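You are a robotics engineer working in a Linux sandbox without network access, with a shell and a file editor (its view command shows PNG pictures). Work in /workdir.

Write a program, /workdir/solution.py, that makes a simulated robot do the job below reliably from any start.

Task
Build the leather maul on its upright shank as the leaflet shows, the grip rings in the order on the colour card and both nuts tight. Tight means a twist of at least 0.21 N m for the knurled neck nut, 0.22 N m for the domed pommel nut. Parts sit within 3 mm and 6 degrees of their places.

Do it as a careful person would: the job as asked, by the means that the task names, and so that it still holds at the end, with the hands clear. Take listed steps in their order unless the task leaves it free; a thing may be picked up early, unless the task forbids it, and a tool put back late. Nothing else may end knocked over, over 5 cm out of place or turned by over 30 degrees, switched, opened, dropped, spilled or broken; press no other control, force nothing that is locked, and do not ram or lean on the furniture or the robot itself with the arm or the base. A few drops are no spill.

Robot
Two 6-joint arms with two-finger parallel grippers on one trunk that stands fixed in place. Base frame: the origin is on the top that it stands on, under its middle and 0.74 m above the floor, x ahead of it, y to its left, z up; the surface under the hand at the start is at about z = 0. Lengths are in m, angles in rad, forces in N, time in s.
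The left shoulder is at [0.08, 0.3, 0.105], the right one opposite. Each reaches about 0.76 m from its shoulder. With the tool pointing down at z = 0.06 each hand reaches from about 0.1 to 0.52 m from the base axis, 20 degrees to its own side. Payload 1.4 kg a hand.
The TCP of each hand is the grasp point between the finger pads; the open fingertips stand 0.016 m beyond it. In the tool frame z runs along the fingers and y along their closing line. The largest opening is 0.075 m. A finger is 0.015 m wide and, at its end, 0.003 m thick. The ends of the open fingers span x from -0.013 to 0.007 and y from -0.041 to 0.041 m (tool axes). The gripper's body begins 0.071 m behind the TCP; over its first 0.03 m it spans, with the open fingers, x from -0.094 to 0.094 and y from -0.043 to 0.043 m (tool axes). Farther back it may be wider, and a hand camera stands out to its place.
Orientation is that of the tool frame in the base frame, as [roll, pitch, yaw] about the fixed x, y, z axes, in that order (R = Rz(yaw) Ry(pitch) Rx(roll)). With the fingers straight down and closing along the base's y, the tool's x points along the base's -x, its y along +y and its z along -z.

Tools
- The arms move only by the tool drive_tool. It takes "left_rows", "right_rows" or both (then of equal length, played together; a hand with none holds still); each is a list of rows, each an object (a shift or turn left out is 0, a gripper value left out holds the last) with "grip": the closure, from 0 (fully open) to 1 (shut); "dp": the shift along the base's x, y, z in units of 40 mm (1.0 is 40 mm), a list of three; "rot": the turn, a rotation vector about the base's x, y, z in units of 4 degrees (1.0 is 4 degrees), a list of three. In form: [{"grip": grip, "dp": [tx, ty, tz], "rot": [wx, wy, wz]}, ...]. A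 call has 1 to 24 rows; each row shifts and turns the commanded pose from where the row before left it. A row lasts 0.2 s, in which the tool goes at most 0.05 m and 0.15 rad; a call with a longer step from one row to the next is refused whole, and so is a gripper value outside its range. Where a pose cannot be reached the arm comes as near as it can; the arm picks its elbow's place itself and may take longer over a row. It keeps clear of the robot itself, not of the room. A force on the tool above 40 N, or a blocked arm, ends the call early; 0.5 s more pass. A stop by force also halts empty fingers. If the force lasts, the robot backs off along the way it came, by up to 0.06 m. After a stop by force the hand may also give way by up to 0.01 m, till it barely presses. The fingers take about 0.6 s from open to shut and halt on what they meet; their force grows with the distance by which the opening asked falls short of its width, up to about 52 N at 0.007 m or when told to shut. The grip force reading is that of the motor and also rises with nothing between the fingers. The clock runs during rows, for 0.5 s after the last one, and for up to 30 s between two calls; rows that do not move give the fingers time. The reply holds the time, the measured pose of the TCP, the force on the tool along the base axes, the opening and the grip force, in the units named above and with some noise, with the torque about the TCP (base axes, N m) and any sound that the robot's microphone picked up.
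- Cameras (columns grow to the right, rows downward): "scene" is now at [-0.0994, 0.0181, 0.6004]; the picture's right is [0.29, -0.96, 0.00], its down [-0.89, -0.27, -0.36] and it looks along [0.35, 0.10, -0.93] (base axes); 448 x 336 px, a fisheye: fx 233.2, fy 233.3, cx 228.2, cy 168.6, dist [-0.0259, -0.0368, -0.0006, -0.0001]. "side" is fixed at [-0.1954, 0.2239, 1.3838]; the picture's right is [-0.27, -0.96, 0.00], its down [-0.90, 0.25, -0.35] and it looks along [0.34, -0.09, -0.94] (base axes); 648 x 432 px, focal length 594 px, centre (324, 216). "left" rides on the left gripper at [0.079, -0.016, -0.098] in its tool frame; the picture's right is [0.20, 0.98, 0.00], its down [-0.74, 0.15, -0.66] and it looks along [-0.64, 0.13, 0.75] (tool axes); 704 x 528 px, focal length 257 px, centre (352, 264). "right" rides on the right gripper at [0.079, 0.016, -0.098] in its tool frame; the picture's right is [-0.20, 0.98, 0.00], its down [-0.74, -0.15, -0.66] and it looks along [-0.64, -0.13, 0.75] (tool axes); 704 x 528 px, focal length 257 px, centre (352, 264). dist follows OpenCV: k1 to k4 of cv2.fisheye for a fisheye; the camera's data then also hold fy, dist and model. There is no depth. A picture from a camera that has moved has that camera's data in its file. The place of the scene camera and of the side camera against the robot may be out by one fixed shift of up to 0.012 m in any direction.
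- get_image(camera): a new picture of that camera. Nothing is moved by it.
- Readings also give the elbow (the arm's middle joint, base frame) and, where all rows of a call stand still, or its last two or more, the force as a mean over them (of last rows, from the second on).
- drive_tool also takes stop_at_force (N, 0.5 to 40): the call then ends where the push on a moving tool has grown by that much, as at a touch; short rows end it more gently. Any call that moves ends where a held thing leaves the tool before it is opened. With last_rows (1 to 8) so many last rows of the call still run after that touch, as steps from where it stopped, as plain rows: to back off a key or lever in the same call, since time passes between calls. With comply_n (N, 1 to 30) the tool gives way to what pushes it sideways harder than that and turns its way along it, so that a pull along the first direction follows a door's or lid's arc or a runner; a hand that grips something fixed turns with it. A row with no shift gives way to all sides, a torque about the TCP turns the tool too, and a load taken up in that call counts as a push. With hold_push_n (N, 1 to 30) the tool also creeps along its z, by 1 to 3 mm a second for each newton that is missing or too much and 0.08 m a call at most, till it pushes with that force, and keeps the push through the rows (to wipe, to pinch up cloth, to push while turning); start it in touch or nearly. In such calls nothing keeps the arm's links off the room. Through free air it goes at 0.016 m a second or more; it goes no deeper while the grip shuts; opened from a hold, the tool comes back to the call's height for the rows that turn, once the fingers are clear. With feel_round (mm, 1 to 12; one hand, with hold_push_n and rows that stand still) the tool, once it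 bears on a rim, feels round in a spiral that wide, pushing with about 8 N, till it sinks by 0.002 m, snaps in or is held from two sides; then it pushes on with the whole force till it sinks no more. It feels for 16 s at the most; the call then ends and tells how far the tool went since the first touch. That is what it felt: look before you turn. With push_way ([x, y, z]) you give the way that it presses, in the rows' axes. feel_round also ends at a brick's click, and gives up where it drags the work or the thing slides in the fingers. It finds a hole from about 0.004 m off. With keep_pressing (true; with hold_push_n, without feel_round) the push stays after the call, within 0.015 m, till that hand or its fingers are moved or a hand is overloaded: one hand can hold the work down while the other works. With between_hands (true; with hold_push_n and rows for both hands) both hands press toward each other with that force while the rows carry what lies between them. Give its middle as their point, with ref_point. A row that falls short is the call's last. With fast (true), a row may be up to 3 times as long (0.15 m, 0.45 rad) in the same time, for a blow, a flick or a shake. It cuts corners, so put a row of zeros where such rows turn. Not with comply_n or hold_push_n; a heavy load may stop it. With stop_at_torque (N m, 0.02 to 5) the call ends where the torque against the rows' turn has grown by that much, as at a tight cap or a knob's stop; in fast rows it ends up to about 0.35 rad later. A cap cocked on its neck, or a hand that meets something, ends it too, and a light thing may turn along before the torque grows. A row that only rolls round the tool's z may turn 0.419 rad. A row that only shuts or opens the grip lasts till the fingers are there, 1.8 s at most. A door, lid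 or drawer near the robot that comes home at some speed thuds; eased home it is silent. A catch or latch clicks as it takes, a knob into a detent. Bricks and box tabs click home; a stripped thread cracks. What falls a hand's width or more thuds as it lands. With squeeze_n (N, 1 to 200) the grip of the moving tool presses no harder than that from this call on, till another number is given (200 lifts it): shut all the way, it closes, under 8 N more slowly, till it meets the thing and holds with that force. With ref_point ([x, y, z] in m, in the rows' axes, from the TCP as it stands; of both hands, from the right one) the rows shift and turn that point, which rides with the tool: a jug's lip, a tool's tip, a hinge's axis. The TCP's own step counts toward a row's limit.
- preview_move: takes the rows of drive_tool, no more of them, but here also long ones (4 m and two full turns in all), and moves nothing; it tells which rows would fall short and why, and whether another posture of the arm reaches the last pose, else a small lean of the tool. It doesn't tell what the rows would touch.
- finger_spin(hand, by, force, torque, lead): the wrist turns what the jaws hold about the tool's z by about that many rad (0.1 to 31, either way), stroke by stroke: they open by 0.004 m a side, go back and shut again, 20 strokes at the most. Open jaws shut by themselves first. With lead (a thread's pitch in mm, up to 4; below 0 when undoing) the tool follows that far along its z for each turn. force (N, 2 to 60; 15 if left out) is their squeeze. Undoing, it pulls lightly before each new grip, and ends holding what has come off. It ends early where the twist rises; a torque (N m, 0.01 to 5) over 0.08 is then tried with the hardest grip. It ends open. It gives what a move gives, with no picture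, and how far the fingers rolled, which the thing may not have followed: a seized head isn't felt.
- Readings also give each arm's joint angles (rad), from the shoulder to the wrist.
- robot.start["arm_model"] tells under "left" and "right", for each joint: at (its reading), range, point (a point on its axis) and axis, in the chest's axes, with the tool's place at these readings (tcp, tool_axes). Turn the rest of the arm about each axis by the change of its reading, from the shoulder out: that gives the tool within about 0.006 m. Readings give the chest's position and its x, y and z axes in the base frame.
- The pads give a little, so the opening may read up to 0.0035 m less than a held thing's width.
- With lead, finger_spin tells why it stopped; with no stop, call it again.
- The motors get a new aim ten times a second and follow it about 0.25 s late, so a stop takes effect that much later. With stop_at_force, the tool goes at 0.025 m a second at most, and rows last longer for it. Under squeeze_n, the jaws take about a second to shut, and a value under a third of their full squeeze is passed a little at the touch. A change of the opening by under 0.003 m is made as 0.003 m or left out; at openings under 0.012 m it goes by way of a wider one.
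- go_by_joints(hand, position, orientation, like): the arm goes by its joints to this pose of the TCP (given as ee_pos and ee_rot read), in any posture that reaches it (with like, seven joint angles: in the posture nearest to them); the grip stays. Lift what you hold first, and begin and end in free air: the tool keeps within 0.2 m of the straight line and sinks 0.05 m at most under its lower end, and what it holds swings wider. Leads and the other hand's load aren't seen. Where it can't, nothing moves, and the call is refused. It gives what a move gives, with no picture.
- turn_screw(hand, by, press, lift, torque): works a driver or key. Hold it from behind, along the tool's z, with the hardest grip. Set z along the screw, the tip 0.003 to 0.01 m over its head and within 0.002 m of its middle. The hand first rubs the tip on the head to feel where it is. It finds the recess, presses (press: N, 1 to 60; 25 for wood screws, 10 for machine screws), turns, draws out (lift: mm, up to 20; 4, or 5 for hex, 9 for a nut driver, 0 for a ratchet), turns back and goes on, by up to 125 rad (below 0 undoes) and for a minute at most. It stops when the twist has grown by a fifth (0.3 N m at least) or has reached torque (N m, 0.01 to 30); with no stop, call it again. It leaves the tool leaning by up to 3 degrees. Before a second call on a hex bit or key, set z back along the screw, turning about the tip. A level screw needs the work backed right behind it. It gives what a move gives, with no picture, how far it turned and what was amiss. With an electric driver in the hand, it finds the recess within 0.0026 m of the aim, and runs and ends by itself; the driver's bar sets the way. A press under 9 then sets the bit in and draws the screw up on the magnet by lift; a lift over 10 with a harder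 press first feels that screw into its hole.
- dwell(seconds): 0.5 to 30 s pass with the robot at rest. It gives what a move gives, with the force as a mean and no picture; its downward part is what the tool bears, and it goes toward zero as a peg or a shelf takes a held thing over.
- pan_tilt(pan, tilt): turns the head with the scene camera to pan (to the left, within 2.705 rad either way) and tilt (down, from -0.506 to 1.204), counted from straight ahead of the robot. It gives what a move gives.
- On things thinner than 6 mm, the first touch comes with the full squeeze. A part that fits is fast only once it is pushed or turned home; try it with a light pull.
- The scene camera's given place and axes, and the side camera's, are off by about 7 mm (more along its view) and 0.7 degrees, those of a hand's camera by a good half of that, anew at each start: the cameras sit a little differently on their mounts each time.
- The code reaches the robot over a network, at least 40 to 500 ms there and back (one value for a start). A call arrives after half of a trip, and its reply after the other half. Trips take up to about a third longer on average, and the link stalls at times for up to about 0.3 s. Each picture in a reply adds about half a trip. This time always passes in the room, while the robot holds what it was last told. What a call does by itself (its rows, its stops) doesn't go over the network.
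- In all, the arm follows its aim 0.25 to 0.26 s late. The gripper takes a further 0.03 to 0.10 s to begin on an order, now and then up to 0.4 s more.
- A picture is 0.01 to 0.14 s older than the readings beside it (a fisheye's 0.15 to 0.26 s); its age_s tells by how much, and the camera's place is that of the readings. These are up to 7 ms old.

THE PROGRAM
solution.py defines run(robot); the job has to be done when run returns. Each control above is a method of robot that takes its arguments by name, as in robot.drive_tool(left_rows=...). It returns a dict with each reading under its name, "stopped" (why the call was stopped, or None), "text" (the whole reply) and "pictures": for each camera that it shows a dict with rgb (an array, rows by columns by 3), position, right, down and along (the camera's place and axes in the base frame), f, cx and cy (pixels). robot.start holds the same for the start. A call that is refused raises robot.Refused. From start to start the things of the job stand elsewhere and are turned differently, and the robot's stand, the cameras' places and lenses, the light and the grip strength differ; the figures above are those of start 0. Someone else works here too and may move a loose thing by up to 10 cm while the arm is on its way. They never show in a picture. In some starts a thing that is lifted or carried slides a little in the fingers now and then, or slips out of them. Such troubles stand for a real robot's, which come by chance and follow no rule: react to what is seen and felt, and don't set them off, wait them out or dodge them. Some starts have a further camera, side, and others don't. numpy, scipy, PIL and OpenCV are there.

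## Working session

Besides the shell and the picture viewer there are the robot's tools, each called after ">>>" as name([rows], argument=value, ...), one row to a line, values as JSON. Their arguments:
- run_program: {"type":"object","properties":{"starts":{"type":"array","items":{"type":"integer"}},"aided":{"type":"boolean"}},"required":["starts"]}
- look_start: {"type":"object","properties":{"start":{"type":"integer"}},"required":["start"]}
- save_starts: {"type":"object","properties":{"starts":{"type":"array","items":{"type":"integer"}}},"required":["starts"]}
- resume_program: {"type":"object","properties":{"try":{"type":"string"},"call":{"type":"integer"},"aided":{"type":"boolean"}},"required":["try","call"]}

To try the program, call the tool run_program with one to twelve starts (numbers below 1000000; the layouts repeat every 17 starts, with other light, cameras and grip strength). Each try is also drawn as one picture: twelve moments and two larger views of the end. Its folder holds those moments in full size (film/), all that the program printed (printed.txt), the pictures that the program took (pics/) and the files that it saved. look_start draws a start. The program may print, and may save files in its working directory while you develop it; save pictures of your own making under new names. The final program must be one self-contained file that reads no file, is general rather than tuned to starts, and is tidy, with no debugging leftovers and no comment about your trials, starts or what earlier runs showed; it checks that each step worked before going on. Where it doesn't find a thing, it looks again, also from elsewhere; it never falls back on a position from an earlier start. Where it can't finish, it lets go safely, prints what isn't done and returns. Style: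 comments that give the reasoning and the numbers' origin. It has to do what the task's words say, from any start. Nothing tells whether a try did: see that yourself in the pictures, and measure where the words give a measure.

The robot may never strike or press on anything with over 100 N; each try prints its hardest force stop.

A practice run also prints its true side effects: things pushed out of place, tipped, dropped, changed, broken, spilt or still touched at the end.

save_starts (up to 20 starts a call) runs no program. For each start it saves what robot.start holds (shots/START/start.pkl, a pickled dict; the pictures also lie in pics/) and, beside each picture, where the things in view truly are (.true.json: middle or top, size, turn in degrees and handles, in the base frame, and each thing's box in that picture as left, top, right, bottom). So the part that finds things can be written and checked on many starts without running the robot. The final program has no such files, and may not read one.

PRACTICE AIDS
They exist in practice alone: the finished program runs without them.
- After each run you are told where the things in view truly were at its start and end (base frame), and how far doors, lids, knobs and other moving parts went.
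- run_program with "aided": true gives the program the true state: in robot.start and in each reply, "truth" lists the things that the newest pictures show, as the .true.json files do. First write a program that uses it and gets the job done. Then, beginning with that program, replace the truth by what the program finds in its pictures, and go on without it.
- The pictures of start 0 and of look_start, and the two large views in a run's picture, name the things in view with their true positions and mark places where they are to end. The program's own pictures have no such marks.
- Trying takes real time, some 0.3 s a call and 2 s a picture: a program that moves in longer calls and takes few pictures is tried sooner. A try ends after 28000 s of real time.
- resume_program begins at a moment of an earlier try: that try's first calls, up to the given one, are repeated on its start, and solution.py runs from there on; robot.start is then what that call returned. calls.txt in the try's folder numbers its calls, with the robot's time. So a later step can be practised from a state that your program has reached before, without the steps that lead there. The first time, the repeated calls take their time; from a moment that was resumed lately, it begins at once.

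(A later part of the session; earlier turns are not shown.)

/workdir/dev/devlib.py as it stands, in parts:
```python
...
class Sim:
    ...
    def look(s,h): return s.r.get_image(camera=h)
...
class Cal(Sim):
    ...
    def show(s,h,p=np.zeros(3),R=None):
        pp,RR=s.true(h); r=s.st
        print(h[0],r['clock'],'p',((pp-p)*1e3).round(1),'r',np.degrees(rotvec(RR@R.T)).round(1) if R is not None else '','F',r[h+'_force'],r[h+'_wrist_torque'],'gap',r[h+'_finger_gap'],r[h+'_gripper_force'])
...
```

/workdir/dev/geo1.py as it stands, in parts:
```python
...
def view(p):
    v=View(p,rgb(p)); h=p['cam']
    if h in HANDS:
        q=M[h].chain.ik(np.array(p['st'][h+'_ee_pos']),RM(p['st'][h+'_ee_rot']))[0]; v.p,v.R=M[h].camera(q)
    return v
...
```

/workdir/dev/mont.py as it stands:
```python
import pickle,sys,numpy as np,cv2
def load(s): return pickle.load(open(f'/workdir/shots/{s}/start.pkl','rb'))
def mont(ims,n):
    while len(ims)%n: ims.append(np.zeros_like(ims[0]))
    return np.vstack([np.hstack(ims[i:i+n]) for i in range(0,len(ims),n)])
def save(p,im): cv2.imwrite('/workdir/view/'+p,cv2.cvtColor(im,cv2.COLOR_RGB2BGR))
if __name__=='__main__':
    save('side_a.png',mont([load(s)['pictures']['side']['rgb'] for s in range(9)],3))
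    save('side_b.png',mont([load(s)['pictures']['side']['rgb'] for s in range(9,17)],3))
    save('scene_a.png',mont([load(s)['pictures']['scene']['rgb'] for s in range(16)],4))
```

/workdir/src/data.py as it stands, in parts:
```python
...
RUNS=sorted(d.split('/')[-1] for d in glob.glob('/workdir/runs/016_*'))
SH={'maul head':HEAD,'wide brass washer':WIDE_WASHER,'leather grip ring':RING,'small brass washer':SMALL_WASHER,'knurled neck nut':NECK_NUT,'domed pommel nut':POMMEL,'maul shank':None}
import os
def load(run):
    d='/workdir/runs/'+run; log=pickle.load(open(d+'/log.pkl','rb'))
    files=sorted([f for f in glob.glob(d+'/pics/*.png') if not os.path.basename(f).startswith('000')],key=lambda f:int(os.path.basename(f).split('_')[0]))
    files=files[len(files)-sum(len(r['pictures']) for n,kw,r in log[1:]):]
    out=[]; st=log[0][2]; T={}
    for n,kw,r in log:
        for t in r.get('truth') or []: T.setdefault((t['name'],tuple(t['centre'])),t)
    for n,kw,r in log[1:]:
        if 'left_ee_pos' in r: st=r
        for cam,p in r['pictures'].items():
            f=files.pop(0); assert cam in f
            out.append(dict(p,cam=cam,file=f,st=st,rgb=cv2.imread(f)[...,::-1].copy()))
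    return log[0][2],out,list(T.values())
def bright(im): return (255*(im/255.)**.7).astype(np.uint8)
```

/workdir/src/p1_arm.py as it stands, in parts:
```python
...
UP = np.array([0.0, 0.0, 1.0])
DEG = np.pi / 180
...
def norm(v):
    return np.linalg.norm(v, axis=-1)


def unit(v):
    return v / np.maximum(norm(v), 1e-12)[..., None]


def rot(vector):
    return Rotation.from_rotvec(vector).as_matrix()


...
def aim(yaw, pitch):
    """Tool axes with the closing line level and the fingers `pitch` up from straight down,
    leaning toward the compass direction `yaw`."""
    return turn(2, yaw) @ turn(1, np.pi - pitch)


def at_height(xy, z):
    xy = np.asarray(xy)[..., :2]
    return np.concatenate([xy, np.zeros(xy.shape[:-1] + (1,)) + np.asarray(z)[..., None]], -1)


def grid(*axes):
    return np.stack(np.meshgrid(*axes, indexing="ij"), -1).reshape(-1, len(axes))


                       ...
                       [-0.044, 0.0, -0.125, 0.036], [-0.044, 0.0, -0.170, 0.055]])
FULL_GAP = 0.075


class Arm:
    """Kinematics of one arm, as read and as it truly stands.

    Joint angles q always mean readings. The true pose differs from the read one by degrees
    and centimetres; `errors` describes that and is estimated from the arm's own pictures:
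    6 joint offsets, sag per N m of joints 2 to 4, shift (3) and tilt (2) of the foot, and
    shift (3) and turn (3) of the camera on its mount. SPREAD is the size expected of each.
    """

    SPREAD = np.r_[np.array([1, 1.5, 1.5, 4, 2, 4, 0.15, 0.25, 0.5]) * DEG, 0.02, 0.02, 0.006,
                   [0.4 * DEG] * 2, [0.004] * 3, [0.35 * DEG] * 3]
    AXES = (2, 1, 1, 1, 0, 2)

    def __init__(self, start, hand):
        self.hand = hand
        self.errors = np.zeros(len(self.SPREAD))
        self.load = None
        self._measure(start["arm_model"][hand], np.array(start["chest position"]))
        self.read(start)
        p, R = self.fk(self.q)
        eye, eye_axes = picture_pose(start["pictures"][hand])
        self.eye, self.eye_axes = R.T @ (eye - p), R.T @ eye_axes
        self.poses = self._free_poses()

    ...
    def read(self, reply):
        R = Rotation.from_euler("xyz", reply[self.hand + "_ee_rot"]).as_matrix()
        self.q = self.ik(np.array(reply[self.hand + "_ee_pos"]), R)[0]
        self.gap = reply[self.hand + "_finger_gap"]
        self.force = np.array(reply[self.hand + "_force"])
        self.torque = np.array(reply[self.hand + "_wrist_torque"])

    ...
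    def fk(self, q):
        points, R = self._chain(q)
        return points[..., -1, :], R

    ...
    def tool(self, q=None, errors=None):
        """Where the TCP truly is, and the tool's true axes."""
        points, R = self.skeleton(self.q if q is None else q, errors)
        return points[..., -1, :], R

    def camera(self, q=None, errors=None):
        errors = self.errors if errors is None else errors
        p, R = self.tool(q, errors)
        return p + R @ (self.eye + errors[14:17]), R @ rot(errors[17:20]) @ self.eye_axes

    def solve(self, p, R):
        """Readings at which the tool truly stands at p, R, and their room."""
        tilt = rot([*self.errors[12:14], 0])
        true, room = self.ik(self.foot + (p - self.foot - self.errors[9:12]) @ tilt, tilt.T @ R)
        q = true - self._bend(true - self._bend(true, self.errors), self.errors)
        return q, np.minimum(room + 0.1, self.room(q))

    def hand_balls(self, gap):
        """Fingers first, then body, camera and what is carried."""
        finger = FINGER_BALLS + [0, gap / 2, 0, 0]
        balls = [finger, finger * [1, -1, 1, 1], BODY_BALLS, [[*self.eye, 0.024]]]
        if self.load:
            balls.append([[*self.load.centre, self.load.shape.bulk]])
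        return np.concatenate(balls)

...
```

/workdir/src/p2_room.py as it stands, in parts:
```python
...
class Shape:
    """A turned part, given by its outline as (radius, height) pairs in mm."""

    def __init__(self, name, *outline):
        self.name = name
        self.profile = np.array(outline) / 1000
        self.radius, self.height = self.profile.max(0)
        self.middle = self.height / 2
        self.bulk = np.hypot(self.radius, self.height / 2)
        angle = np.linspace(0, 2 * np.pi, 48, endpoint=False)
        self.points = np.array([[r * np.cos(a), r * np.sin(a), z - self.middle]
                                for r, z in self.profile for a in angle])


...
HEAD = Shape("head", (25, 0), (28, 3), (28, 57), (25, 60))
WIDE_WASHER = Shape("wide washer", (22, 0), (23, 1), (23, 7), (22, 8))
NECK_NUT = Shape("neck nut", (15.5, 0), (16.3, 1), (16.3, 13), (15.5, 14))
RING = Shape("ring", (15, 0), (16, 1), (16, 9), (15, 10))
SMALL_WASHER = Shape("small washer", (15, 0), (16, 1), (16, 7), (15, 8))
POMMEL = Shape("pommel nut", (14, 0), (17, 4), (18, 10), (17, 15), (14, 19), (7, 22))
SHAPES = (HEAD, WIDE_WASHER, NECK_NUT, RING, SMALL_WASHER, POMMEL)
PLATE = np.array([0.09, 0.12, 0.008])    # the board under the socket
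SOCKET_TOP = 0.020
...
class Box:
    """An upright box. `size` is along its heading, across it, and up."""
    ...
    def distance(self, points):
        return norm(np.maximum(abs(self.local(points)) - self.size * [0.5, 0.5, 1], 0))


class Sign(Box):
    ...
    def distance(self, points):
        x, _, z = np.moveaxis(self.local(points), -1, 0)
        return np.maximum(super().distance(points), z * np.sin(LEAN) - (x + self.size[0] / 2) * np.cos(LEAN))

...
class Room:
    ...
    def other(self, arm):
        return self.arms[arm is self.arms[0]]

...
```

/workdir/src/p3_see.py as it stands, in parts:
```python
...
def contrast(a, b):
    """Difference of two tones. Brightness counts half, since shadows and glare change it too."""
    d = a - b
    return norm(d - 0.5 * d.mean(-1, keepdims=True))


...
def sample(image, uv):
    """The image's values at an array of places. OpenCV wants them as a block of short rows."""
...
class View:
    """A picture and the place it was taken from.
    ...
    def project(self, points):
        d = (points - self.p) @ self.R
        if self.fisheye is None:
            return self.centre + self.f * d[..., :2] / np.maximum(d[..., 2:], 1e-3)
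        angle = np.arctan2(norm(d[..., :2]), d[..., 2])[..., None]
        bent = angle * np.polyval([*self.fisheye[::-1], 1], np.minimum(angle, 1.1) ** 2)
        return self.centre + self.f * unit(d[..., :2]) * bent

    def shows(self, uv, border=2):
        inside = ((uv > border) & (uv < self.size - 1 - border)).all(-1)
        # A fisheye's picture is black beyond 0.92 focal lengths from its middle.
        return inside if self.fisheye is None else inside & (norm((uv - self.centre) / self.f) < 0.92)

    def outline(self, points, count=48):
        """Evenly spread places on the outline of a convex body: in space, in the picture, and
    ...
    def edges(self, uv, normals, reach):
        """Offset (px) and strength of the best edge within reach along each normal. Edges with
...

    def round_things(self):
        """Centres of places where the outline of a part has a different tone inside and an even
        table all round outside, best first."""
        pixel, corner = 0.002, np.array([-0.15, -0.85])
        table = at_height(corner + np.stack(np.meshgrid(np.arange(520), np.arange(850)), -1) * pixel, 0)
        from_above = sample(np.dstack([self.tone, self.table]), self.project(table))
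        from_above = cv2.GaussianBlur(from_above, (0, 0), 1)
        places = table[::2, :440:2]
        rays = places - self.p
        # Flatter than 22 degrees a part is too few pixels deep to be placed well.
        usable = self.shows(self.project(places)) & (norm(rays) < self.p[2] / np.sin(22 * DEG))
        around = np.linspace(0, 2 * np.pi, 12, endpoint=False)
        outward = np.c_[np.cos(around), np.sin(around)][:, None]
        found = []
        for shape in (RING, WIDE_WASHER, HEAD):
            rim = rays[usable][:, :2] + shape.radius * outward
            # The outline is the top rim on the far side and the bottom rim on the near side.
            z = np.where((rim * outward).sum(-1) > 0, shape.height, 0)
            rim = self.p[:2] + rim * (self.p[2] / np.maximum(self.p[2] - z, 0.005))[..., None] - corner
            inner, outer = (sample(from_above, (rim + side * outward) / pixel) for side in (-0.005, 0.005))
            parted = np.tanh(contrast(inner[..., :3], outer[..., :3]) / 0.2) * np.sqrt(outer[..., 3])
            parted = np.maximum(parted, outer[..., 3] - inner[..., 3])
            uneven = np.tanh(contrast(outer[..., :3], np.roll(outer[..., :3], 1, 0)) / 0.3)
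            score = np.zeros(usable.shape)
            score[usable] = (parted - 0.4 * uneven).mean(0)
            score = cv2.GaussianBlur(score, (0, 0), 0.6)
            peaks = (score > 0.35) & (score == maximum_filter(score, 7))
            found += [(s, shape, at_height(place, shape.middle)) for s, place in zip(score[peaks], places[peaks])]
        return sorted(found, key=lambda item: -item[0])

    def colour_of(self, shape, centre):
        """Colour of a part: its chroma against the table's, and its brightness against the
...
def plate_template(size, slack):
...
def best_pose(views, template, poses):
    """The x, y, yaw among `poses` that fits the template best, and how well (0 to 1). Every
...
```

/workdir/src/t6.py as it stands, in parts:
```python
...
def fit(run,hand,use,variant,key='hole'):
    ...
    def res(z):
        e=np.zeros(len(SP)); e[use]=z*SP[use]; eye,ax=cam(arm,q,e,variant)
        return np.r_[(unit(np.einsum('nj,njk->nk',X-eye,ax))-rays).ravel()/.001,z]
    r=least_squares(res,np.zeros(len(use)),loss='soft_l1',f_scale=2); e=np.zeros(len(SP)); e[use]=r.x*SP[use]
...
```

```bash
cd /workdir/src; export OMP_NUM_THREADS=1; cat > t11.py <<'EOF'
from data import *
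from p4_map import *
from mont import load as shot
from scipy.optimize import least_squares
def model(x,s):
    x=x/1000
    return np.array([[x[0],0,.016],[x[0],.003,.016],[x[1],0,.016],[x[1],.003,.016],[x[2],0,.005],[x[4],0,-.02],[x[5],0,-.02],[x[5],x[3],-.02]])*[1,s,1]+[0,s*.0375,0]
def tip(v,x,s):
    p,R=v.arm.tool(v.q); rim,uv,n=v.outline(p+model(x,s)@R.T,80); near=norm(uv-uv[uv[:,1].argmin()])<24; uv,n=uv[near],n[near]
    sh=grid(*[np.arange(-26,26.1,1)]*2)
    i,o=(sample(v.table,sh[:,None]+uv+k*n) for k in(-2.5,2.5)); sc=(o-i).mean(1); d=sh[sc.argmax()]
    for reach in(3,2):
        off,st=v.edges(uv+d,n,reach); pts=uv+d+off[:,None]*n; d=d+np.linalg.lstsq(n,off.clip(-1.5,1.5),rcond=None)[0]
    return sc.max(),d,pts
V=[]
for run in RUNS:
    start,P,T=load(run); arms=[Arm(start,h) for h in('left','right')]; tc=View(P[2]).table_colour
    for a in arms: V.append([View(p,a,tc) for p in P if p['cam']==a.hand])
for n in range(17):
    st=shot(n); tc=View(st['pictures']['scene']).table_colour
    for h in('left','right'): V.append([View(st['pictures'][h],Arm(st,h),tc)])
x=np.array([4,-3,-8,7,-14,5.]); x0=x.copy()
for it in range(2):
    D=[];k=0
    for vs in V:
        row=[]
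        for s in(1,-1):
            r=[tip(v,x,s) for v in vs]; b=max(r,key=lambda t:t[0]); row.append((k,vs[0].arm,s,b[2],b[0]))
            if it and len(vs)>1 and k<8: print(k,s,[(round(t[0],2),t[1].round(1).tolist()) for t in r if t[0]>.5])
        if min(r[4] for r in row)>.65: D+=row; k+=1
    def res(z):
        out=[z[6:]]
        for k,arm,s,ct,_ in D:
            e=z[6+6*k:12+6*k]; d=(model(z[:6],s)-arm.eye-e[:3]*.004)@(rot(e[3:]*.35*DEG)@arm.eye_axes); uv=d[:,:2]/d[:,2:]*257.3+[351.5,263.5]
            h=uv[cv2.convexHull(uv.astype(np.float32),returnPoints=False)[:,0]]; t=unit(np.roll(h,-1,0)-h); n=t[:,::-1]*[1,-1]
            out.append(((ct[:,None]-h)*n).sum(-1).max(1)/.7)
        out.append((z[:6]-x0)/5)
        return np.concatenate(out)
    r=least_squares(res,np.r_[x,np.zeros(6*k)],loss='soft_l1',f_scale=2,max_nfev=25); x=r.x[:6]
    print(k,x,np.median(abs(r.fun[6*k:]))*.7,np.percentile(abs(r.fun[6*k:]),90)*.7); E=r.x[6:].reshape(-1,6)*[4,4,4,.35,.35,.35]; print(E.mean(0),E.std(0))
print(E[:18,:3])
EOF
time python3 t11.py
```

```text
18 [ 5.72 -3.63 -4.63  8.91 -6.9   5.68] 0.18609871352514304 0.8119481638324134
[-1.82 -0.36  1.49 -0.02  0.    0.03] [2.79 1.74 4.15 0.2  0.09 0.2 ]
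0 1 [(np.float32(0.53), [-12.0, 8.8]), (np.float32(0.51), [-5.0, -19.5])]
0 -1 [(np.float32(0.58), [-8.1, -21.9]), (np.float32(0.57), [-9.0, 5.2])]
0 1 [(np.float32(0.58), [6.7, 3.8])]
0 -1 [(np.float32(0.51), [5.6, 2.5])]
0 1 [(np.float32(0.67), [5.1, -6.4]), (np.float32(0.72), [5.1, -6.0]), (np.float32(0.59), [5.2, -6.4]), (np.float32(0.59), [-14.9, -0.6]), (np.float32(0.68), [5.3, -6.4])]
0 -1 [(np.float32(0.56), [1.9, -6.8]), (np.float32(0.75), [1.5, -5.3]), (np.float32(0.74), [2.0, -6.5]), (np.float32(0.75), [2.2, -6.9])]
1 1 [(np.float32(0.53), [-11.4, -21.3]), (np.float32(0.67), [2.7, -6.3]), (np.float32(0.53), [2.6, -6.4])]
1 -1 [(np.float32(0.55), [-8.0, -2.3]), (np.float32(0.54), [15.4, 8.1]), (np.float32(0.55), [-8.0, -2.2])]
1 1 [(np.float32(0.66), [5.5, -0.6]), (np.float32(0.57), [5.6, -0.6]), (np.float32(0.79), [5.4, 0.5]), (np.float32(0.52), [5.3, 0.2]), (np.float32(0.73), [5.6, 0.0])]
1 -1 [(np.float32(0.77), [-13.7, -1.7]), (np.float32(0.64), [-13.8, -2.2]), (np.float32(0.67), [-13.9, -2.4])]
2 1 []
2 -1 [(np.float32(0.51), [-25.6, -24.4]), (np.float32(0.57), [2.2, -4.4])]
2 1 [(np.float32(0.85), [1.3, 4.2]), (np.float32(0.56), [-6.1, -21.7]), (np.float32(0.82), [1.3, 4.3]), (np.float32(0.69), [1.4, 3.8]), (np.float32(0.56), [1.3, 3.8])]
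2 -1 [(np.float32(0.64), [2.5, 6.6]), (np.float32(0.69), [2.6, 5.7]), (np.float32(0.56), [1.8, 7.8])]
3 1 [(np.float32(0.66), [7.7, -2.1]), (np.float32(0.64), [8.1, -2.0]), (np.float32(0.62), [8.0, -1.9]), (np.float32(0.66), [7.7, -2.2])]
3 -1 [(np.float32(0.67), [-3.5, 0.5]), (np.float32(0.75), [-3.7, 0.5]), (np.float32(0.75), [-3.7, 0.6]), (np.float32(0.54), [-0.0, -9.4])]
4 1 [(np.float32(0.67), [4.1, 7.8]), (np.float32(0.65), [4.4, 7.7]), (np.float32(0.63), [4.3, 7.6])]
4 -1 [(np.float32(0.65), [22.1, -3.8]), (np.float32(0.77), [0.4, 8.6]), (np.float32(0.7), [0.4, 8.3]), (np.float32(0.7), [0.5, 8.4])]
5 1 [(np.float32(0.7), [5.2, -9.3]), (np.float32(0.71), [5.2, -9.8]), (np.float32(0.63), [5.4, -9.4]), (np.float32(0.6), [5.0, -9.5])]
5 -1 [(np.float32(0.76), [5.7, -8.8]), (np.float32(0.65), [5.7, -8.2]), (np.float32(0.67), [5.4, -8.8])]
6 1 [(np.float32(0.76), [2.1, -0.3]), (np.float32(0.76), [1.9, -0.6]), (np.float32(0.69), [1.6, 1.9])]
6 -1 [(np.float32(0.78), [7.2, 2.9]), (np.float32(0.51), [7.8, 2.0]), (np.float32(0.8), [7.2, 3.1])]
7 1 [(np.float32(0.55), [3.2, 4.2]), (np.float32(0.51), [2.0, -2.9]), (np.float32(0.51), [2.6, -1.5]), (np.float32(0.65), [2.1, -2.5])]
7 -1 [(np.float32(0.56), [1.7, -2.3]), (np.float32(0.62), [1.2, -2.5]), (np.float32(0.69), [1.6, -2.5]), (np.float32(0.72), [1.2, -2.2])]
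7 1 [(np.float32(0.54), [-2.3, 4.4]), (np.float32(0.59), [-1.8, 2.8]), (np.float32(0.68), [-2.1, 3.3]), (np.float32(0.57), [-1.8, 2.9])]
7 -1 [(np.float32(0.58), [20.8, 6.9]), (np.float32(0.51), [-0.7, 5.7]), (np.float32(0.81), [-0.5, 5.4]), (np.float32(0.53), [-22.8, -20.8]), (np.float32(0.66), [-1.2, 6.4])]
18 [ 5.97 -4.48 -4.1   9.19 -3.24  5.79] 0.15130425084246113 0.6613685390520817
[-1.78 -0.43  1.96 -0.05  0.01  0.05] [2.92 1.83 4.28 0.19 0.06 0.24]
[[-3.85 -1.03  0.47]
 [-7.5   3.17 13.39]
 [ 2.4  -1.47  0.73]
 [-5.02 -2.2   8.05]
 [ 0.88 -1.53  5.99]
 [-2.23 -3.34 -3.85]
 [ 2.81 -2.79 -4.31]
 [ 2.94 -0.06  0.19]
 [-3.2   1.21  1.32]
 [-3.49  0.47  3.52]
 [-1.99  2.45  1.25]
 [-0.44 -1.29  3.92]
 [ 0.29 -1.28 -0.77]
 [-5.26  0.05  5.17]
 [ 0.14  1.94 -0.27]
 [-3.22  1.02  4.04]
 [-0.67 -0.22 -3.06]
 [-4.64 -2.84 -0.43]]
real	0m24.489s
user	0m22.617s
sys	0m1.522s
```

```bash
cd /workdir/src; export OMP_NUM_THREADS=1; cat > t11.py <<'EOF'
from data import *
from p4_map import *
from mont import load as shot
from scipy.optimize import least_squares
def model(x,s):
    x=x/1000
    return np.array([[x[0],0,.016],[x[0],.003,.016],[x[1],0,.016],[x[1],.003,.016],[x[2],0,-.02],[x[4],0,-.02],[x[4],x[3],-.02]])*[1,s,1]+[0,s*.038,0]
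def tip(v,x,s):
    p,R=v.arm.tool(v.q); rim,uv,n=v.outline(p+model(x,s)@R.T,80); near=norm(uv-uv[uv[:,1].argmin()])<24; uv,n=uv[near],n[near]
    sh=grid(*[np.arange(-26,26.1,1)]*2)
    i,o=(sample(v.tone,sh[:,None]+uv+k*n) for k in(-2,2)); sc=(np.tanh(contrast(i,o)/.15)*np.sign((o-i).mean(-1))).mean(1)-np.tanh(i.mean(-1).std(1)); d=sh[sc.argmax()]
    for reach in(3,2):
        off,st=v.edges(uv+d,n,reach); pts=uv+d+off[:,None]*n; d=d+np.linalg.lstsq(n,off.clip(-1.5,1.5),rcond=None)[0]
    return sc.max(),d,pts
V=[]
for run in RUNS:
    start,P,T=load(run); arms=[Arm(start,h) for h in('left','right')]; tc=View(P[2]).table_colour
    for a in arms: pp=[p for p in P if p['cam']==a.hand]; V.append(View(dict(pp[0],rgb=np.median([p['rgb'] for p in pp],0)),a,tc))
for n in range(17):
    st=shot(n); tc=View(st['pictures']['scene']).table_colour
    for h in('left','right'): V.append(View(st['pictures'][h],Arm(st,h),tc))
x=np.array([6,-4.5,-8,9,6.]); x0=x.copy()
for it in range(2):
    D=[];k=0; ims=[]
    for v in V:
        row=[]
        for s in(1,-1):
            b=tip(v,x,s); row.append((k,v.arm,s,b[2],b[0],b[1]))
            o=b[2].mean(0)-24; c=cv2.warpAffine(bright(np.clip(np.exp(v.tone)-8,0,255)),np.array([[2,0,-o[0]*2],[0,2,-o[1]*2]]),(96,96))
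            for u in (b[2]-o)*2: cv2.circle(c,np.int32(u*16),8,(255,0,255),-1,cv2.LINE_AA,4)
            cv2.putText(c,f'{b[0]:.2f}',(2,12),0,.4,(255,255,0)); ims.append(c)
        if min(r[4] for r in row)>.6: D+=row; k+=1
    def res(z):
        out=[z[5:]]
        for k,arm,s,ct,_,_ in D:
            e=z[5+6*k:11+6*k]; d=(model(z[:5],s)-arm.eye-e[:3]*.004)@(rot(e[3:]*.35*DEG)@arm.eye_axes); uv=d[:,:2]/d[:,2:]*257.3+[351.5,263.5]
            h=uv[cv2.convexHull(uv.astype(np.float32),returnPoints=False)[:,0]]; t=unit(np.roll(h,-1,0)-h); n=t[:,::-1]*[1,-1]
            out.append(((ct[:,None]-h)*n).sum(-1).max(1)/.7)
        out.append((z[:5]-x0)/5)
        return np.concatenate(out)
    r=least_squares(res,np.r_[x,np.zeros(6*k)],loss='soft_l1',f_scale=2,max_nfev=12); x=r.x[:5]
    print(k,x,np.median(abs(r.fun[6*k:]))*.7,np.percentile(abs(r.fun[6*k:]),90)*.7); E=r.x[5:].reshape(-1,6)*[4,4,4,.35,.35,.35]; print(E.mean(0),E.std(0))
print(E[:18,:3]); save('a.png',mont(ims,16))
EOF
time python3 t11.py
```

```text
52 [ 5.49 -6.23 -7.86  8.29  5.87] 0.23546473366317588 0.9202513219399365
[ 0.66 -0.19 -0.03  0.    0.01 -0.  ] [3.46 2.53 4.32 0.05 0.04 0.06]
52 [ 5.19 -7.37 -8.16  8.09  6.09] 0.2052647087280639 0.7464342490828983
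[ 0.43 -0.12 -0.07  0.01  0.01 -0.01] [3.35 2.64 4.27 0.11 0.04 0.12]
[[  4.27   4.1   -1.7 ]
 [  1.83  -2.58   0.43]
 [ -3.82  -1.11  -1.08]
 [ -6.42  -0.17   5.87]
 [ -6.61   3.81   9.88]
 [  5.11   3.23 -11.9 ]
 [  2.71  -1.67  -0.71]
 [ -5.06  -1.95   7.16]
 [  0.79  -1.58   4.73]
 [ -1.96  -3.12  -5.07]
 [  2.95  -3.34  -5.61]
 [ -0.93  -0.97  -1.29]
 [  2.76  -0.13  -1.3 ]
 [ -3.25   1.39  -0.23]
 [ -3.41   0.35   2.15]
 [  0.44  -1.74   7.51]
 [ -2.02   2.56  -0.21]
 [ -0.37  -1.23   2.46]]
real	0m47.747s
user	0m46.961s
sys	0m0.490s
```

View /workdir/view/a.png

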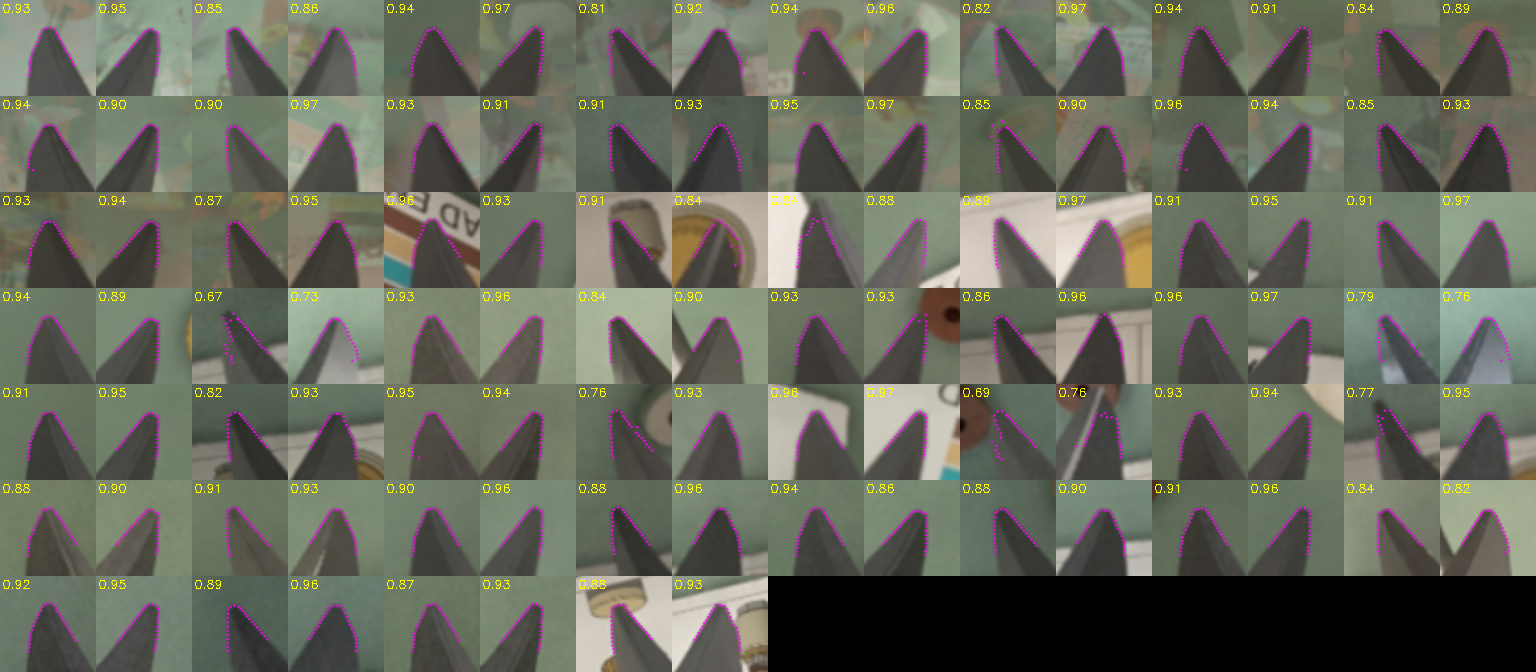

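```bash
cd /workdir/src; export OMP_NUM_THREADS=1; python3 - <<'EOF'
import re
s=open('p1_arm.py').read()
s=s.replace('''FULL_GAP = 0.075
''','''FULL_GAP = 0.075
# Corners of the last 36 mm of a finger, from its outline in the hand's own pictures.
FINGER_END = np.array([[5.2, 0.5, 16], [5.2, 3.5, 16], [-7.4, 0.5, 16], [-7.4, 3.5, 16],
                       [-8.2, 0.5, -20], [6.1, 0.5, -20], [6.1, 8.6, -20]]) / 1000
''')
s=s.replace('''    shift (3) and turn (3) of the camera on its mount. SPREAD is the size expected of each.
    """

    SPREAD = np.r_[np.array([1, 1.5, 1.5, 4, 2, 4, 0.15, 0.25, 0.5]) * DEG, 0.02, 0.02, 0.006,
                   [0.4 * DEG] * 2, [0.004] * 3, [0.35 * DEG] * 3]
''','''    shift (3) and turn (3) of the camera on its mount. USUAL and SPREAD are the mean and the
    scatter that such fits give for this make of arm; its foot leans back by a degree.
    """

    USUAL = np.r_[np.zeros(6), 0.06 * DEG, np.zeros(6), -1 * DEG, np.zeros(6)]
    SPREAD = np.r_[np.array([0.7, 1.2, 1.2, 3, 1.5, 3, 0.05, 0.15, 0.35]) * DEG, 0.015, 0.008, 0.006,
                   [0.45 * DEG] * 2, [0.004] * 3, [0.35 * DEG] * 3]
''')
s=s.replace('''        self.errors = np.zeros(len(self.SPREAD))
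''','''        self.errors = self.USUAL
''')
s=s.replace('''    def hand_balls(self, gap):''','''    def finger(self, side):
        """Corners of a finger's end (side 1 or -1) in tool axes."""
        return (FINGER_END + [0, self.gap / 2, 0]) * [1, side, 1]

    def hand_balls(self, gap):''')
open('p1_arm.py','w').write(s)
s=open('p2_room.py').read()
s=s.replace('''    """A turned part, given by its outline as (radius, height) pairs in mm."""

    def __init__(self, name, *outline):
        self.name = name
''','''    """A turned part, given by the radius of the bore in its top face and by its outline as
    (radius, height) pairs, all in mm."""

    def __init__(self, name, bore, *outline):
        self.name, self.bore = name, bore / 1000
''')
for n,b in (('head',6.2),('wide washer',6),('neck nut',5.6),('ring',4.2),('small washer',4.2),('pommel nut',0)):
    s=s.replace(f'Shape("{n}", ',f'Shape("{n}", {b}, ')
s=s.replace('SHAPES = (HEAD, WIDE_WASHER, NECK_NUT, RING, SMALL_WASHER, POMMEL)\n','''# The leaflet's order, from the bottom up.
ORDER = [HEAD, WIDE_WASHER, NECK_NUT] + [RING] * 9 + [SMALL_WASHER, POMMEL]
''')
open('p2_room.py','w').write(s)
s=open('p3_see.py').read()
s=s.replace('''    def round_things(self):''','''    def bore(self, top):
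        """Middle and radius of the dark bore near `top` in a part's top face; the radius is 0
        if no round dark spot is there."""
        spots = at_height(grid(*[np.linspace(-0.014, 0.014, 41)] * 2), 0)
        r = norm(spots)
        face = sample(self.tone, self.project(top + spots)).mean(-1).reshape(41, 41)
        dip = cv2.GaussianBlur(face, (0, 0), 7) - cv2.GaussianBlur(face, (0, 0), 3.5)
        top = top + spots[np.argmax(np.where(r < 0.007, dip.ravel(), -1))]
        for _ in range(3):
            light = np.exp(sample(self.tone, self.project(top + spots))).mean(-1)
            dark = (1 - light / np.median(light[(r > 0.0095) & (r < 0.013)]))[r < 0.009]
            depth = max(np.percentile(dark, 97), 0.01)
            share = np.clip((dark / depth - 0.3) / 0.4, 1e-6, 1)
            top = top + share @ spots[r < 0.009] / share.sum()
        radius = 0.009 * np.sqrt(share.mean())
        # Of all spots of one area, a disc lies closest round its middle.
        scatter = np.sqrt(2 * share @ r[r < 0.009] ** 2 / share.sum()) / radius
        return top, radius * (depth > 0.35 and scatter < 1.07 and 0.003 < radius < 0.0075)

    def finger_ray(self, side):
        """Direction (camera axes) in which the first corner of a finger is seen, or None."""
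        p, R = self.arm.tool(self.q)
        corners = p + self.arm.finger(side) @ R.T
        _, uv, normals = self.outline(corners, 80)
        tip = self.project(corners[0])
        uv, normals = (each[norm(uv - tip) < 24] for each in (uv, normals))
        shifts = grid(*[np.arange(-26.0, 27)] * 2)
        inner, outer = (sample(self.tone, shifts[:, None] + uv + k * normals) for k in (-2, 2))
        # The finger is even in tone, and darker than nearly all that lies behind it.
        score = (np.tanh(contrast(inner, outer) / 0.15) * np.sign((outer - inner).mean(-1))).mean(1)
        score -= np.tanh(inner.mean(-1).std(1))
        shift = shifts[np.argmax(score)]
        for reach in (3, 2):
            shift = shift + np.linalg.lstsq(normals, self.edges(uv + shift, normals, reach)[0].clip(-1.5, 1.5))[0]
        return unit(np.r_[(tip + shift - self.centre) / self.f, 1]) if score.max() > 0.75 else None

    def round_things(self):''')
open('p3_see.py','w').write(s)
EOF
cat > p4_map.py <<'EOF'
from p3_see import *  # build


# ---------------------------------------------------------------------------- the map

class Sighting:
    """One part in one hand picture. `ray` (camera axes) points at its bore, or where none
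    shows at its middle; `level` is that point's share of the part's height."""

    def __init__(self, view, shape, centre, fit):
        top, bore = view.bore(centre + UP * shape.middle)
        if not bore and shape is not HEAD:
            as_pommel, pommel_fit = view.fit(POMMEL, view.p + (centre - view.p) * POMMEL.radius / shape.radius)
            if pommel_fit > fit:
                shape, centre, fit = POMMEL, as_pommel, pommel_fit
        self.arm, self.q, self.shape, self.fit = view.arm, view.q, shape, fit
        self.level = 1 if bore else 0.5
        self.ray = unit(((top if bore else centre) - view.p) @ view.R)
        self.angles = np.array([shape.radius, bore]) / norm(centre - view.p)
        self.colour = view.colour_of(shape, centre)
        self.locate(shape)

    def locate(self, shape):
        """Place, range, radius and bore that follow if such a part stands on the table."""
        eye, axes = self.arm.camera(self.q)
        ray = axes @ self.ray
        self.range = (eye[2] - shape.height * self.level) / max(-ray[2], 0.1)
        self.xy = (eye + ray * self.range)[:2]
        self.radius, self.bore = self.angles * norm(at_height(self.xy, shape.middle) - eye)


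class Thing:
    """A loose part on the table. Its place is expected within `doubt` of `anchor`."""

    def __init__(self, xy, shape, doubt):
        self.xy, self.shape = xy, shape
        self.anchor, self.doubt = xy, doubt
        self.sightings = []
        self.misses = 0

    def typical(self, feature):
        """Median of a feature over the five nearest sightings."""
        return np.median([feature(s) for s in sorted(self.sightings, key=lambda s: s.range)[:5]], 0)

    def unlike(self, shape):
        """Squared misfit of the measured sizes to a shape. The outline is good to 1.5 mm and
        the bore to 0.6 mm; in a dark part the bore does not always show."""
        bores = [s.bore for s in self.sightings if s.bore]
        holed = len(bores) / len(self.sightings)
        cost = ((self.typical(lambda s: s.radius) - shape.radius) / 0.0015) ** 2
        cost += 20 * abs(self.typical(lambda s: s.shape is HEAD) - (shape is HEAD))
        if not shape.bore:
            return cost + 12 * holed
        return cost + (min(((np.median(bores) - shape.bore) / 0.0006) ** 2, 9) if bores else 0) + 4 * (1 - holed)


class Map(Room):
    """The room as the cameras find it. The parts on the table serve as landmarks, from which
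    the true kinematics of both arms are estimated along with the parts' places."""

    def __init__(self, start):
        super().__init__(start)
        self.landmarks = []               # the things, and those that have since left their place
        self.table_colour = None
        self.looks = {arm: 0 for arm in self.arms}
        self.fingers = {arm: [] for arm in self.arms}      # corners in tool axes, and rays to them

    def add(self, thing):
        self.things.append(thing)
        self.landmarks.append(thing)

    def outlines(self, view):
        """Shape, centre and fit of the round things in a picture that stand on free table."""
        found = []
        for score, shape, start in view.round_things():
            if score < 0.45 or any(norm(start - place) < other.radius + 0.7 * shape.radius for other, place in found):
                continue
            centre, fit = view.fit(shape, start)
            whole = view.shows(view.outline(shape.points + centre)[1], 0).all()
            # The fit takes the range from the size; for a true part that agrees with the table's.
            size_error = np.log(norm(centre - view.p) / norm(start - view.p))
            if whole and fit > 0.35 and abs(size_error) < 0.25 and not (self.plate and self.plate.distance(start) < 0.004):
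                found.append((shape, start))
                yield shape, centre, fit, score

    def add_overview(self, view):
        """The head's camera is too coarse to tell parts apart, but shows where to look."""
        for shape, centre, fit, _ in self.outlines(view):
            place = view.p + (centre - view.p) * (view.p[2] - shape.middle) / (view.p[2] - centre[2])
            if fit > 0.5 and self.distance(place[None])[0] > 0.02:
                self.add(Thing(place[:2], shape, 0.04))

    def add_fingers(self, view):
        rays = [(view.arm.finger(side)[0], view.finger_ray(side)) for side in (1, -1)]
        if all(ray is not None for _, ray in rays):
            self.fingers[view.arm] = rays
            self.adjust()

    def match(self, view, sightings):
        """The thing that each sighting shows, or None. Until an arm is calibrated its camera is
        turned by an unknown few degrees, so the turn that explains the most is taken."""
        things = [None] * len(sightings)
        if not sightings or not self.things:
            return things
        doubt = max(5 * 0.6 ** self.looks[view.arm], 0.4) * DEG
        turns = grid(*[np.linspace(-2, 2, 15)] * 3)
        rays = np.array([s.ray for s in sightings]) @ np.swapaxes(rot(turns * doubt) @ view.R, 1, 2)
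        rises = np.array([[t.shape.height * s.level for t in self.things] for s in sightings])
        toward = at_height(np.array([[t.xy for t in self.things]] * len(sightings)), rises) - view.p
        vague = np.array([0.002 if t.sightings else 0.008 for t in self.things])
        miss = norm(rays[:, :, None] - unit(toward)) / np.hypot(0.35 * doubt, vague / norm(toward))
        best = miss[np.argmax(np.exp(-0.5 * miss.min(2) ** 2).sum(1) - 0.15 * (turns ** 2).sum(1))]
        for i, j in zip(*linear_sum_assignment(np.minimum(best, 2.5))):
            if best[i, j] < 2.5:
                things[i] = self.things[j]
        return things

    def add_look(self, view):
        """Take in a hand's picture; returns the things seen in it."""
        outlines = list(self.outlines(view))
        sightings = [Sighting(view, *outline[:3]) for outline in outlines]
        things = self.match(view, sightings)
        for sighting, thing in zip(sightings, things):
            if thing:
                thing.sightings.append(sighting)
        self.looks[view.arm] += sum(map(bool, things)) >= 3
        self.adjust()
        view.p, view.R = view.arm.camera(view.q)
        seen = []
        for sighting, thing, (*_, score) in zip(sightings, things, outlines):
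            if not thing or sighting not in thing.sightings:
                thing = self.discover(sighting) if score > 0.55 else None
            if thing:
                thing.misses = 0
                seen.append(thing)
        return seen

    def discover(self, sighting):
        sighting.locate(sighting.shape)
        thing = Thing(sighting.xy, sighting.shape, 0.1)
        thing.sightings.append(sighting)
        if min(map(thing.unlike, ORDER)) > 6 or not sighting.bore and sighting.fit < 0.55:
            return None
        # Two parts cannot share a place: the one that was here has been moved, or was misplaced.
        self.things = [t for t in self.things if norm(t.xy - thing.xy) > 0.025]
        self.add(thing)
        return thing

    def adjust(self):
        """Least squares over all sightings for the arms' errors and the landmarks' places."""
        count = len(Arm.SPREAD)
        x = np.concatenate([arm.errors for arm in self.arms] + [t.xy for t in self.landmarks])
        prior = np.concatenate([Arm.USUAL] * 2 + [t.anchor for t in self.landmarks])
        stiffness = np.concatenate([Arm.SPREAD] * 2 + [[t.doubt] * 2 for t in self.landmarks]) ** -2.0
        terms = [self._terms(arm, k * count) for k, arm in enumerate(self.arms)]
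        for _ in range(8):
            normal, pull = np.diag(stiffness), stiffness * (prior - x)
            for term in terms:
                miss, slopes, weight = term(x)
                normal += (slopes.T * weight) @ slopes
                pull -= (slopes.T * weight) @ miss
            step = np.linalg.solve(normal, pull)
            x += step
            if abs(step).max() < 1e-5:
                break
        for k, arm in enumerate(self.arms):
            arm.errors = x[k * count:(k + 1) * count]
        for thing, xy in zip(self.landmarks, x[2 * count:].reshape(-1, 2)):
            thing.xy = xy
            for sighting in thing.sightings:
                sighting.locate(thing.shape)
            # A sighting that stays far off shows another part, or this one after a move.
            thing.sightings = [s for s in thing.sightings if norm(s.xy - xy) < 0.003 + 0.015 * s.range]
            if thing.sightings and thing in self.things and thing.doubt > 0.01:
                thing.shape = min((RING, *ORDER), key=lambda shape: thing.unlike(shape) - (shape is RING))

    def _terms(self, arm, first):
        """A function that gives this arm's residuals, their slopes and their weights."""
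        count = len(Arm.SPREAD)
        pairs = [(i, s) for i, t in enumerate(self.landmarks) for s in t.sightings if s.arm is arm]
        index = np.array([i for i, _ in pairs], int)
        q = np.array([s.q for _, s in pairs]).reshape(-1, 6)
        heights = np.array([self.landmarks[i].shape.height * s.level for i, s in pairs])
        rays = np.array([s.ray for _, s in pairs] + [ray for _, ray in self.fingers[arm]]).reshape(-1, 3)
        corners = np.array([corner for corner, _ in self.fingers[arm]]).reshape(-1, 3)
        # A bore is found to 0.4 px, which is 0.0015 rad; an outline or a finger to twice that.
        noise = np.array([0.0015 / s.level for _, s in pairs] + [0.003] * len(corners))

        def misses(errors, xy):
            eye, axes = arm.camera(q, errors)
            to_parts = np.einsum("nj,njk->nk", at_height(xy, heights) - eye, axes)
            to_fingers = (corners - arm.eye - errors[14:17]) @ rot(errors[17:20]) @ arm.eye_axes
            return (unit(np.vstack([to_parts, to_fingers])) - rays) / noise[:, None]

        def term(x):
            errors, xy = x[first:first + count], x[2 * count:].reshape(-1, 2)[index]
            miss = misses(errors, xy)
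            slopes = np.zeros(miss.shape + x.shape)
            for i, step in enumerate(1e-6 * np.eye(count)):
                slopes[..., first + i] = (misses(errors + step, xy) - miss) / 1e-6
            for i, step in enumerate(1e-6 * np.eye(2)):
                slopes[np.arange(len(q)), :, 2 * count + 2 * index + i] = (misses(errors, xy + step) - miss)[:len(q)] / 1e-6
            # Sightings far outside the rest count less.
            weight = 1 / (1 + (norm(miss) / max(2, 2 * np.median([0, *norm(miss)]))) ** 2)
            weight[len(q):] = 1
            return miss.ravel(), slopes.reshape(-1, len(x)), np.repeat(weight, 3)

        return term
EOF
cat > t3.py <<'EOF'
from data import *
from p4_map import *
import copy
OUT={}
def survey(run,verbose=False):
    start,P,T=load(run); m=Map(start); A={a.hand:a for a in m.arms}; v=View(P[2]); m.table_colour=v.table_colour
    p,s=best_pose([v],plate_template(PLATE,.008),grid(np.arange(.12,.55,.008),np.arange(-.5,.51,.008),np.arange(-90,90,15)*DEG)); m.plate=Box(p[:2],p[2],PLATE)
    m.add_overview(v); n0=len(m.things); t=time.time(); ns=[]
    q0={a:a.q.copy() for a in m.arms}
    for p in P[3:]:
        for a in m.arms: a.read(p['st'])
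        v=View(p,A[p['cam']],m.table_colour); nl=len(m.landmarks); seen=m.add_look(v); ns.append(f"{len(seen)}"+'+'*(len(m.landmarks)-nl))
    for a in m.arms: pp=[p for p in P if p['cam']==a.hand]; m.add_fingers(View(dict(pp[0],rgb=np.median([p['rgb'] for p in pp],0)),a,m.table_colour))
    TT=[t_ for t_ in T if t_['name'] in SH and 'shank' not in t_['name']]; X=np.array([t_['centre'][:2] for t_ in TT])
    Y=np.array([t_.xy for t_ in m.things]); d=cdist(Y,X); j=d.argmin(1); ok=(d.min(1)<.035)&np.array([len(t_.sightings)>0 for t_ in m.things])
    e=Y[ok]-X[j[ok]]; c=X[j[ok]]-X[j[ok]].mean(0); em=e.mean(0); e=e-em; w=(c[:,0]*e[:,1]-c[:,1]*e[:,0]).sum()/(c**2).sum(); e-=w*c[:,::-1]*[-1,1]; sc=(c*e).sum()/(c**2).sum()
    offs=np.array([norm(s.xy-t_.xy) for t_ in m.landmarks for s in t_.sightings])*1e3
    print(run,'hints',n0,' '.join(ns),f'| {time.time()-t:.0f}s found {len(set(j[ok]))} of {len(m.things)} shift',em*1e3,f'turn {w/DEG:.1f} scale {sc*100:.2f}% rms {np.sqrt((e**2).mean())*1e3:.2f} mm {np.median(offs):.2f} {np.percentile(offs,95):.2f}',[len(f) for f in m.fingers.values()])
    print('    wrong',[(SH[TT[k]['name']].name,t_.shape.name,len(t_.sightings)) for t_,k,o in zip(m.things,j,ok) if o and SH[TT[k]['name']] is not t_.shape],'false',[(t_.xy.round(2).tolist(),len(t_.sightings)) for t_,o,dd in zip(m.things,ok,d.min(1)) if dd>.035])
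    m2=copy.deepcopy(m)
    for t_,k,o in zip(m2.things,j,ok):
        if o: t_.anchor=X[k]; t_.doubt=.0004; t_.shape=SH[TT[k]['name']]
    m2.landmarks=[t_ for t_ in m2.landmarks if t_.doubt<.001]; m2.adjust(); m2.adjust()
    for a,b in zip(m.arms,m2.arms):
        r=norm(Y[ok]-a.foot[:2]); u=(r>.22)&(r<.5); y=Y[ok][u]; dd=y-a.foot[:2]; q,_=a.solve(at_height(y,.015),aim(np.arctan2(dd[:,1],dd[:,0]),30*DEG+0*y[:,0])); er=(b.tool(q)[0]-at_height(X[j[ok]][u],.015))*1e3
        if verbose: print('    pick',er.mean(0),er.std(0),'start',(b.tool(q0[a])[0]-b.fk(q0[a])[0])*1e3,(a.tool(q0[a])[0]-a.fk(q0[a])[0]-[*em,0])*1e3,b.errors[12:14]/DEG)
    OUT[run]=(m,[(t_,TT[k]) for t_,k,o in zip(m.things,j,ok) if o],m2); return m
if __name__=='__main__':
    for run in RUNS: survey(run,True)
    pickle.dump(OUT,open('/tmp/maps.pkl','wb'))
    E=np.array([a.errors for o in OUT.values() for a in o[2].arms])*np.r_[[1/DEG]*9,[1e3]*3,[1/DEG]*2,[1e3]*3,[1/DEG]*3]; print(E.mean(0)); print(E.std(0))
EOF
python3 t3.py
```

```text
016_start102 hints 10 4 7++ 8++ 5+ 11+++++ 6+ 6 7 8 2 5+ 8 6 5 | 5s found 14 of 17 shift [-5.44 -0.41] turn -0.4 scale 0.41% rms 0.92 mm 0.29 2.39 [2, 2]
    wrong [('small washer', 'ring', 2)] false [([0.04, -0.2], 2), ([0.48, 0.09], 0), ([0.06, -0.22], 0)]
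    pick [ 1.14 -1.78 -1.33] [0.55 0.44 0.1 ] start [-0.09 -2.47  0.05] [ 1.34 -0.7   1.19] [ 0.48 -1.34]
    pick [ 0.92  1.68 -1.43] [0.44 0.73 0.19] start [-1.83 -1.09  1.48] [-4.55 -4.07  2.95] [ 0.03 -0.71]
016_start103 hints 12 10++ 6++ 7 0 8 8 4 10 12 2 10 4 1 8 | 5s found 14 of 15 shift [-4.36 -0.22] turn 0.2 scale 0.37% rms 1.48 mm 0.52 1.82 [2, 2]
    wrong [('neck nut', 'wide washer', 4), ('small washer', 'ring', 8)] false [([0.06, -0.23], 0)]
    pick [ 0.19 -0.24 -0.06] [0.71 0.31 0.19] start [-0.72  0.1   1.39] [-1.39  0.96  1.68] [ 0.51 -1.05]
    pick [-0.2  -0.29  0.01] [0.62 0.35 0.11] start [ 0.06 -0.06  0.54] [-0.09  0.98  0.76] [ 0.37 -1.13]
016_start106 hints 10 11++++ 4 9 2+ 0 9++ 4 9 11 8 5 4 6 5 | 5s found 14 of 14 shift [ 1.45 -3.93] turn -0.3 scale 0.91% rms 1.51 mm 0.42 1.94 [2, 2]
    wrong [('small washer', 'ring', 7)] false []
    pick [ 0.02  0.52 -1.42] [0.51 0.58 0.38] start [ 0.44 -0.4  -0.21] [ 0.46 -0.12  0.87] [ 0.11 -0.86]
    pick [ 0.64  0.97 -1.33] [0.71 0.56 0.34] start [-3.77  3.48  0.51] [-5.63 -0.05  1.58] [-0.4  -0.44]
016_start107 hints 12 8+ 7 8+ 5 1 8 7 7 5 2 4 10 0 6 | 5s found 14 of 14 shift [-1.55 -3.33] turn 0.4 scale 0.15% rms 0.55 mm 0.51 1.60 [2, 2]
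    wrong [('small washer', 'ring', 6)] false []
    pick [ 0.19 -0.13 -0.62] [0.65 0.41 0.43] start [ 1.04 -1.93 -0.92] [-0.94 -0.43 -0.54] [-0.02 -0.51]
    pick [-0.39  0.11 -0.42] [0.63 0.64 0.47] start [-3.53  0.21  2.26] [-1.5   0.03  4.19] [-0.07 -1.1 ]
016_start110 hints 14 4+ 8 8 5 6 5+ 4 7 6 4 8 3+ 1+ 9 | 4s found 14 of 17 shift [-0.62  6.61] turn -0.0 scale 0.45% rms 0.99 mm 0.45 4.33 [2, 2]
    wrong [('small washer', 'ring', 4)] false [([0.34, -0.63], 0), ([0.4, -0.71], 0), ([0.53, -0.7], 0)]
    pick [-0.07 -1.35 -1.25] [0.2  0.21 0.33] start [-4.64 -4.63 -0.54] [-4.81 -1.63  1.34] [-0.1 -1.4]
    pick [ 0.15  0.48 -1.03] [0.73 0.9  0.28] start [ 0.07  0.56 -0.56] [-0.57 -0.2   0.42] [-0.   -0.51]
016_start112 hints 13 10+ 11 6 12 4 7 2 11 9 7 10 2 1 8 | 5s found 14 of 14 shift [ 5.3  -0.66] turn 0.4 scale 0.16% rms 0.48 mm 0.54 3.22 [2, 2]
    wrong [('small washer', 'ring', 8)] false []
    pick [-0.02 -0.13 -0.62] [0.43 0.46 0.55] start [ 0.56  0.11 -0.59] [-0.79  1.15 -0.43] [ 0.22 -0.36]
    pick [ 0.68  1.25 -1.18] [0.45 0.48 0.25] start [-0.48  2.71 -0.25] [2.06 1.97 1.42] [ 0.03 -1.29]
016_start115 hints 13 5 8 8 5+ 8 6++ 7 10 6 2 3 6 1 5 | 5s found 14 of 16 shift [-8.87  4.16] turn 0.2 scale 0.45% rms 1.51 mm 0.57 2.55 [2, 2]
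    wrong [('small washer', 'ring', 2), ('neck nut', 'wide washer', 2)] false [([0.35, -0.64], 0), ([0.4, -0.71], 0)]
    pick [ 0.23 -0.4  -0.8 ] [0.2  0.61 0.14] start [-4.15 -3.57 -0.52] [-5.96 -1.52  0.3 ] [-0.25 -1.08]
    pick [ 0.16  0.03 -0.99] [0.62 2.02 0.49] start [ 0.46 -0.51 -1.06] [ 0.52 -0.29  0.05] [-0.08 -1.5 ]
016_start116 hints 9 9+++ 3 11+ 5 5+ 8 6 9 6 5 8 7 11 3 | 5s found 14 of 14 shift [-3.12 -5.81] turn -0.1 scale 0.36% rms 0.65 mm 0.57 2.91 [2, 2]
    wrong [('small washer', 'ring', 6)] false []
    pick [-0.69  0.41 -1.1 ] [0.29 0.78 0.37] start [ 0.47 -0.04  0.56] [0.14 0.32 1.31] [ 0.13 -0.98]
    pick [ 0.78  0.75 -1.09] [0.37 0.24 0.08] start [-0.88  3.34  1.03] [-1.8   1.76  2.19] [-0.   -1.24]
016_start118 hints 14 8 5 6 7+ 8 7 2 6 6 12 4 4 7 1 | 5s found 14 of 15 shift [1.98 3.34] turn 0.3 scale 0.06% rms 0.59 mm 0.55 2.09 [2, 2]
    wrong [('small washer', 'ring', 4)] false [([0.36, -0.68], 0)]
    pick [-0.   -0.09 -0.01] [0.11 0.19 0.38] start [-0.88 -3.09 -0.35] [-2.15 -2.17 -1.15] [ 0.04 -1.46]
    pick [ 0.08 -0.01 -0.4 ] [0.62 0.42 0.34] start [-0.05 -1.06 -1.03] [ 0.78 -0.29 -0.43] [-0.03 -0.53]
[-0.05 -0.25  0.36  0.33  0.12  0.03  0.07  0.04  0.1   4.43  0.24 -2.33  0.05 -0.97 -0.69 -0.22 -0.13 -0.01  0.13  0.02]
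[0.4  0.54 0.55 2.51 1.07 2.23 0.02 0.07 0.16 9.88 3.81 3.48 0.22 0.37 4.11 2.23 5.54 0.27 0.23 0.16]
```

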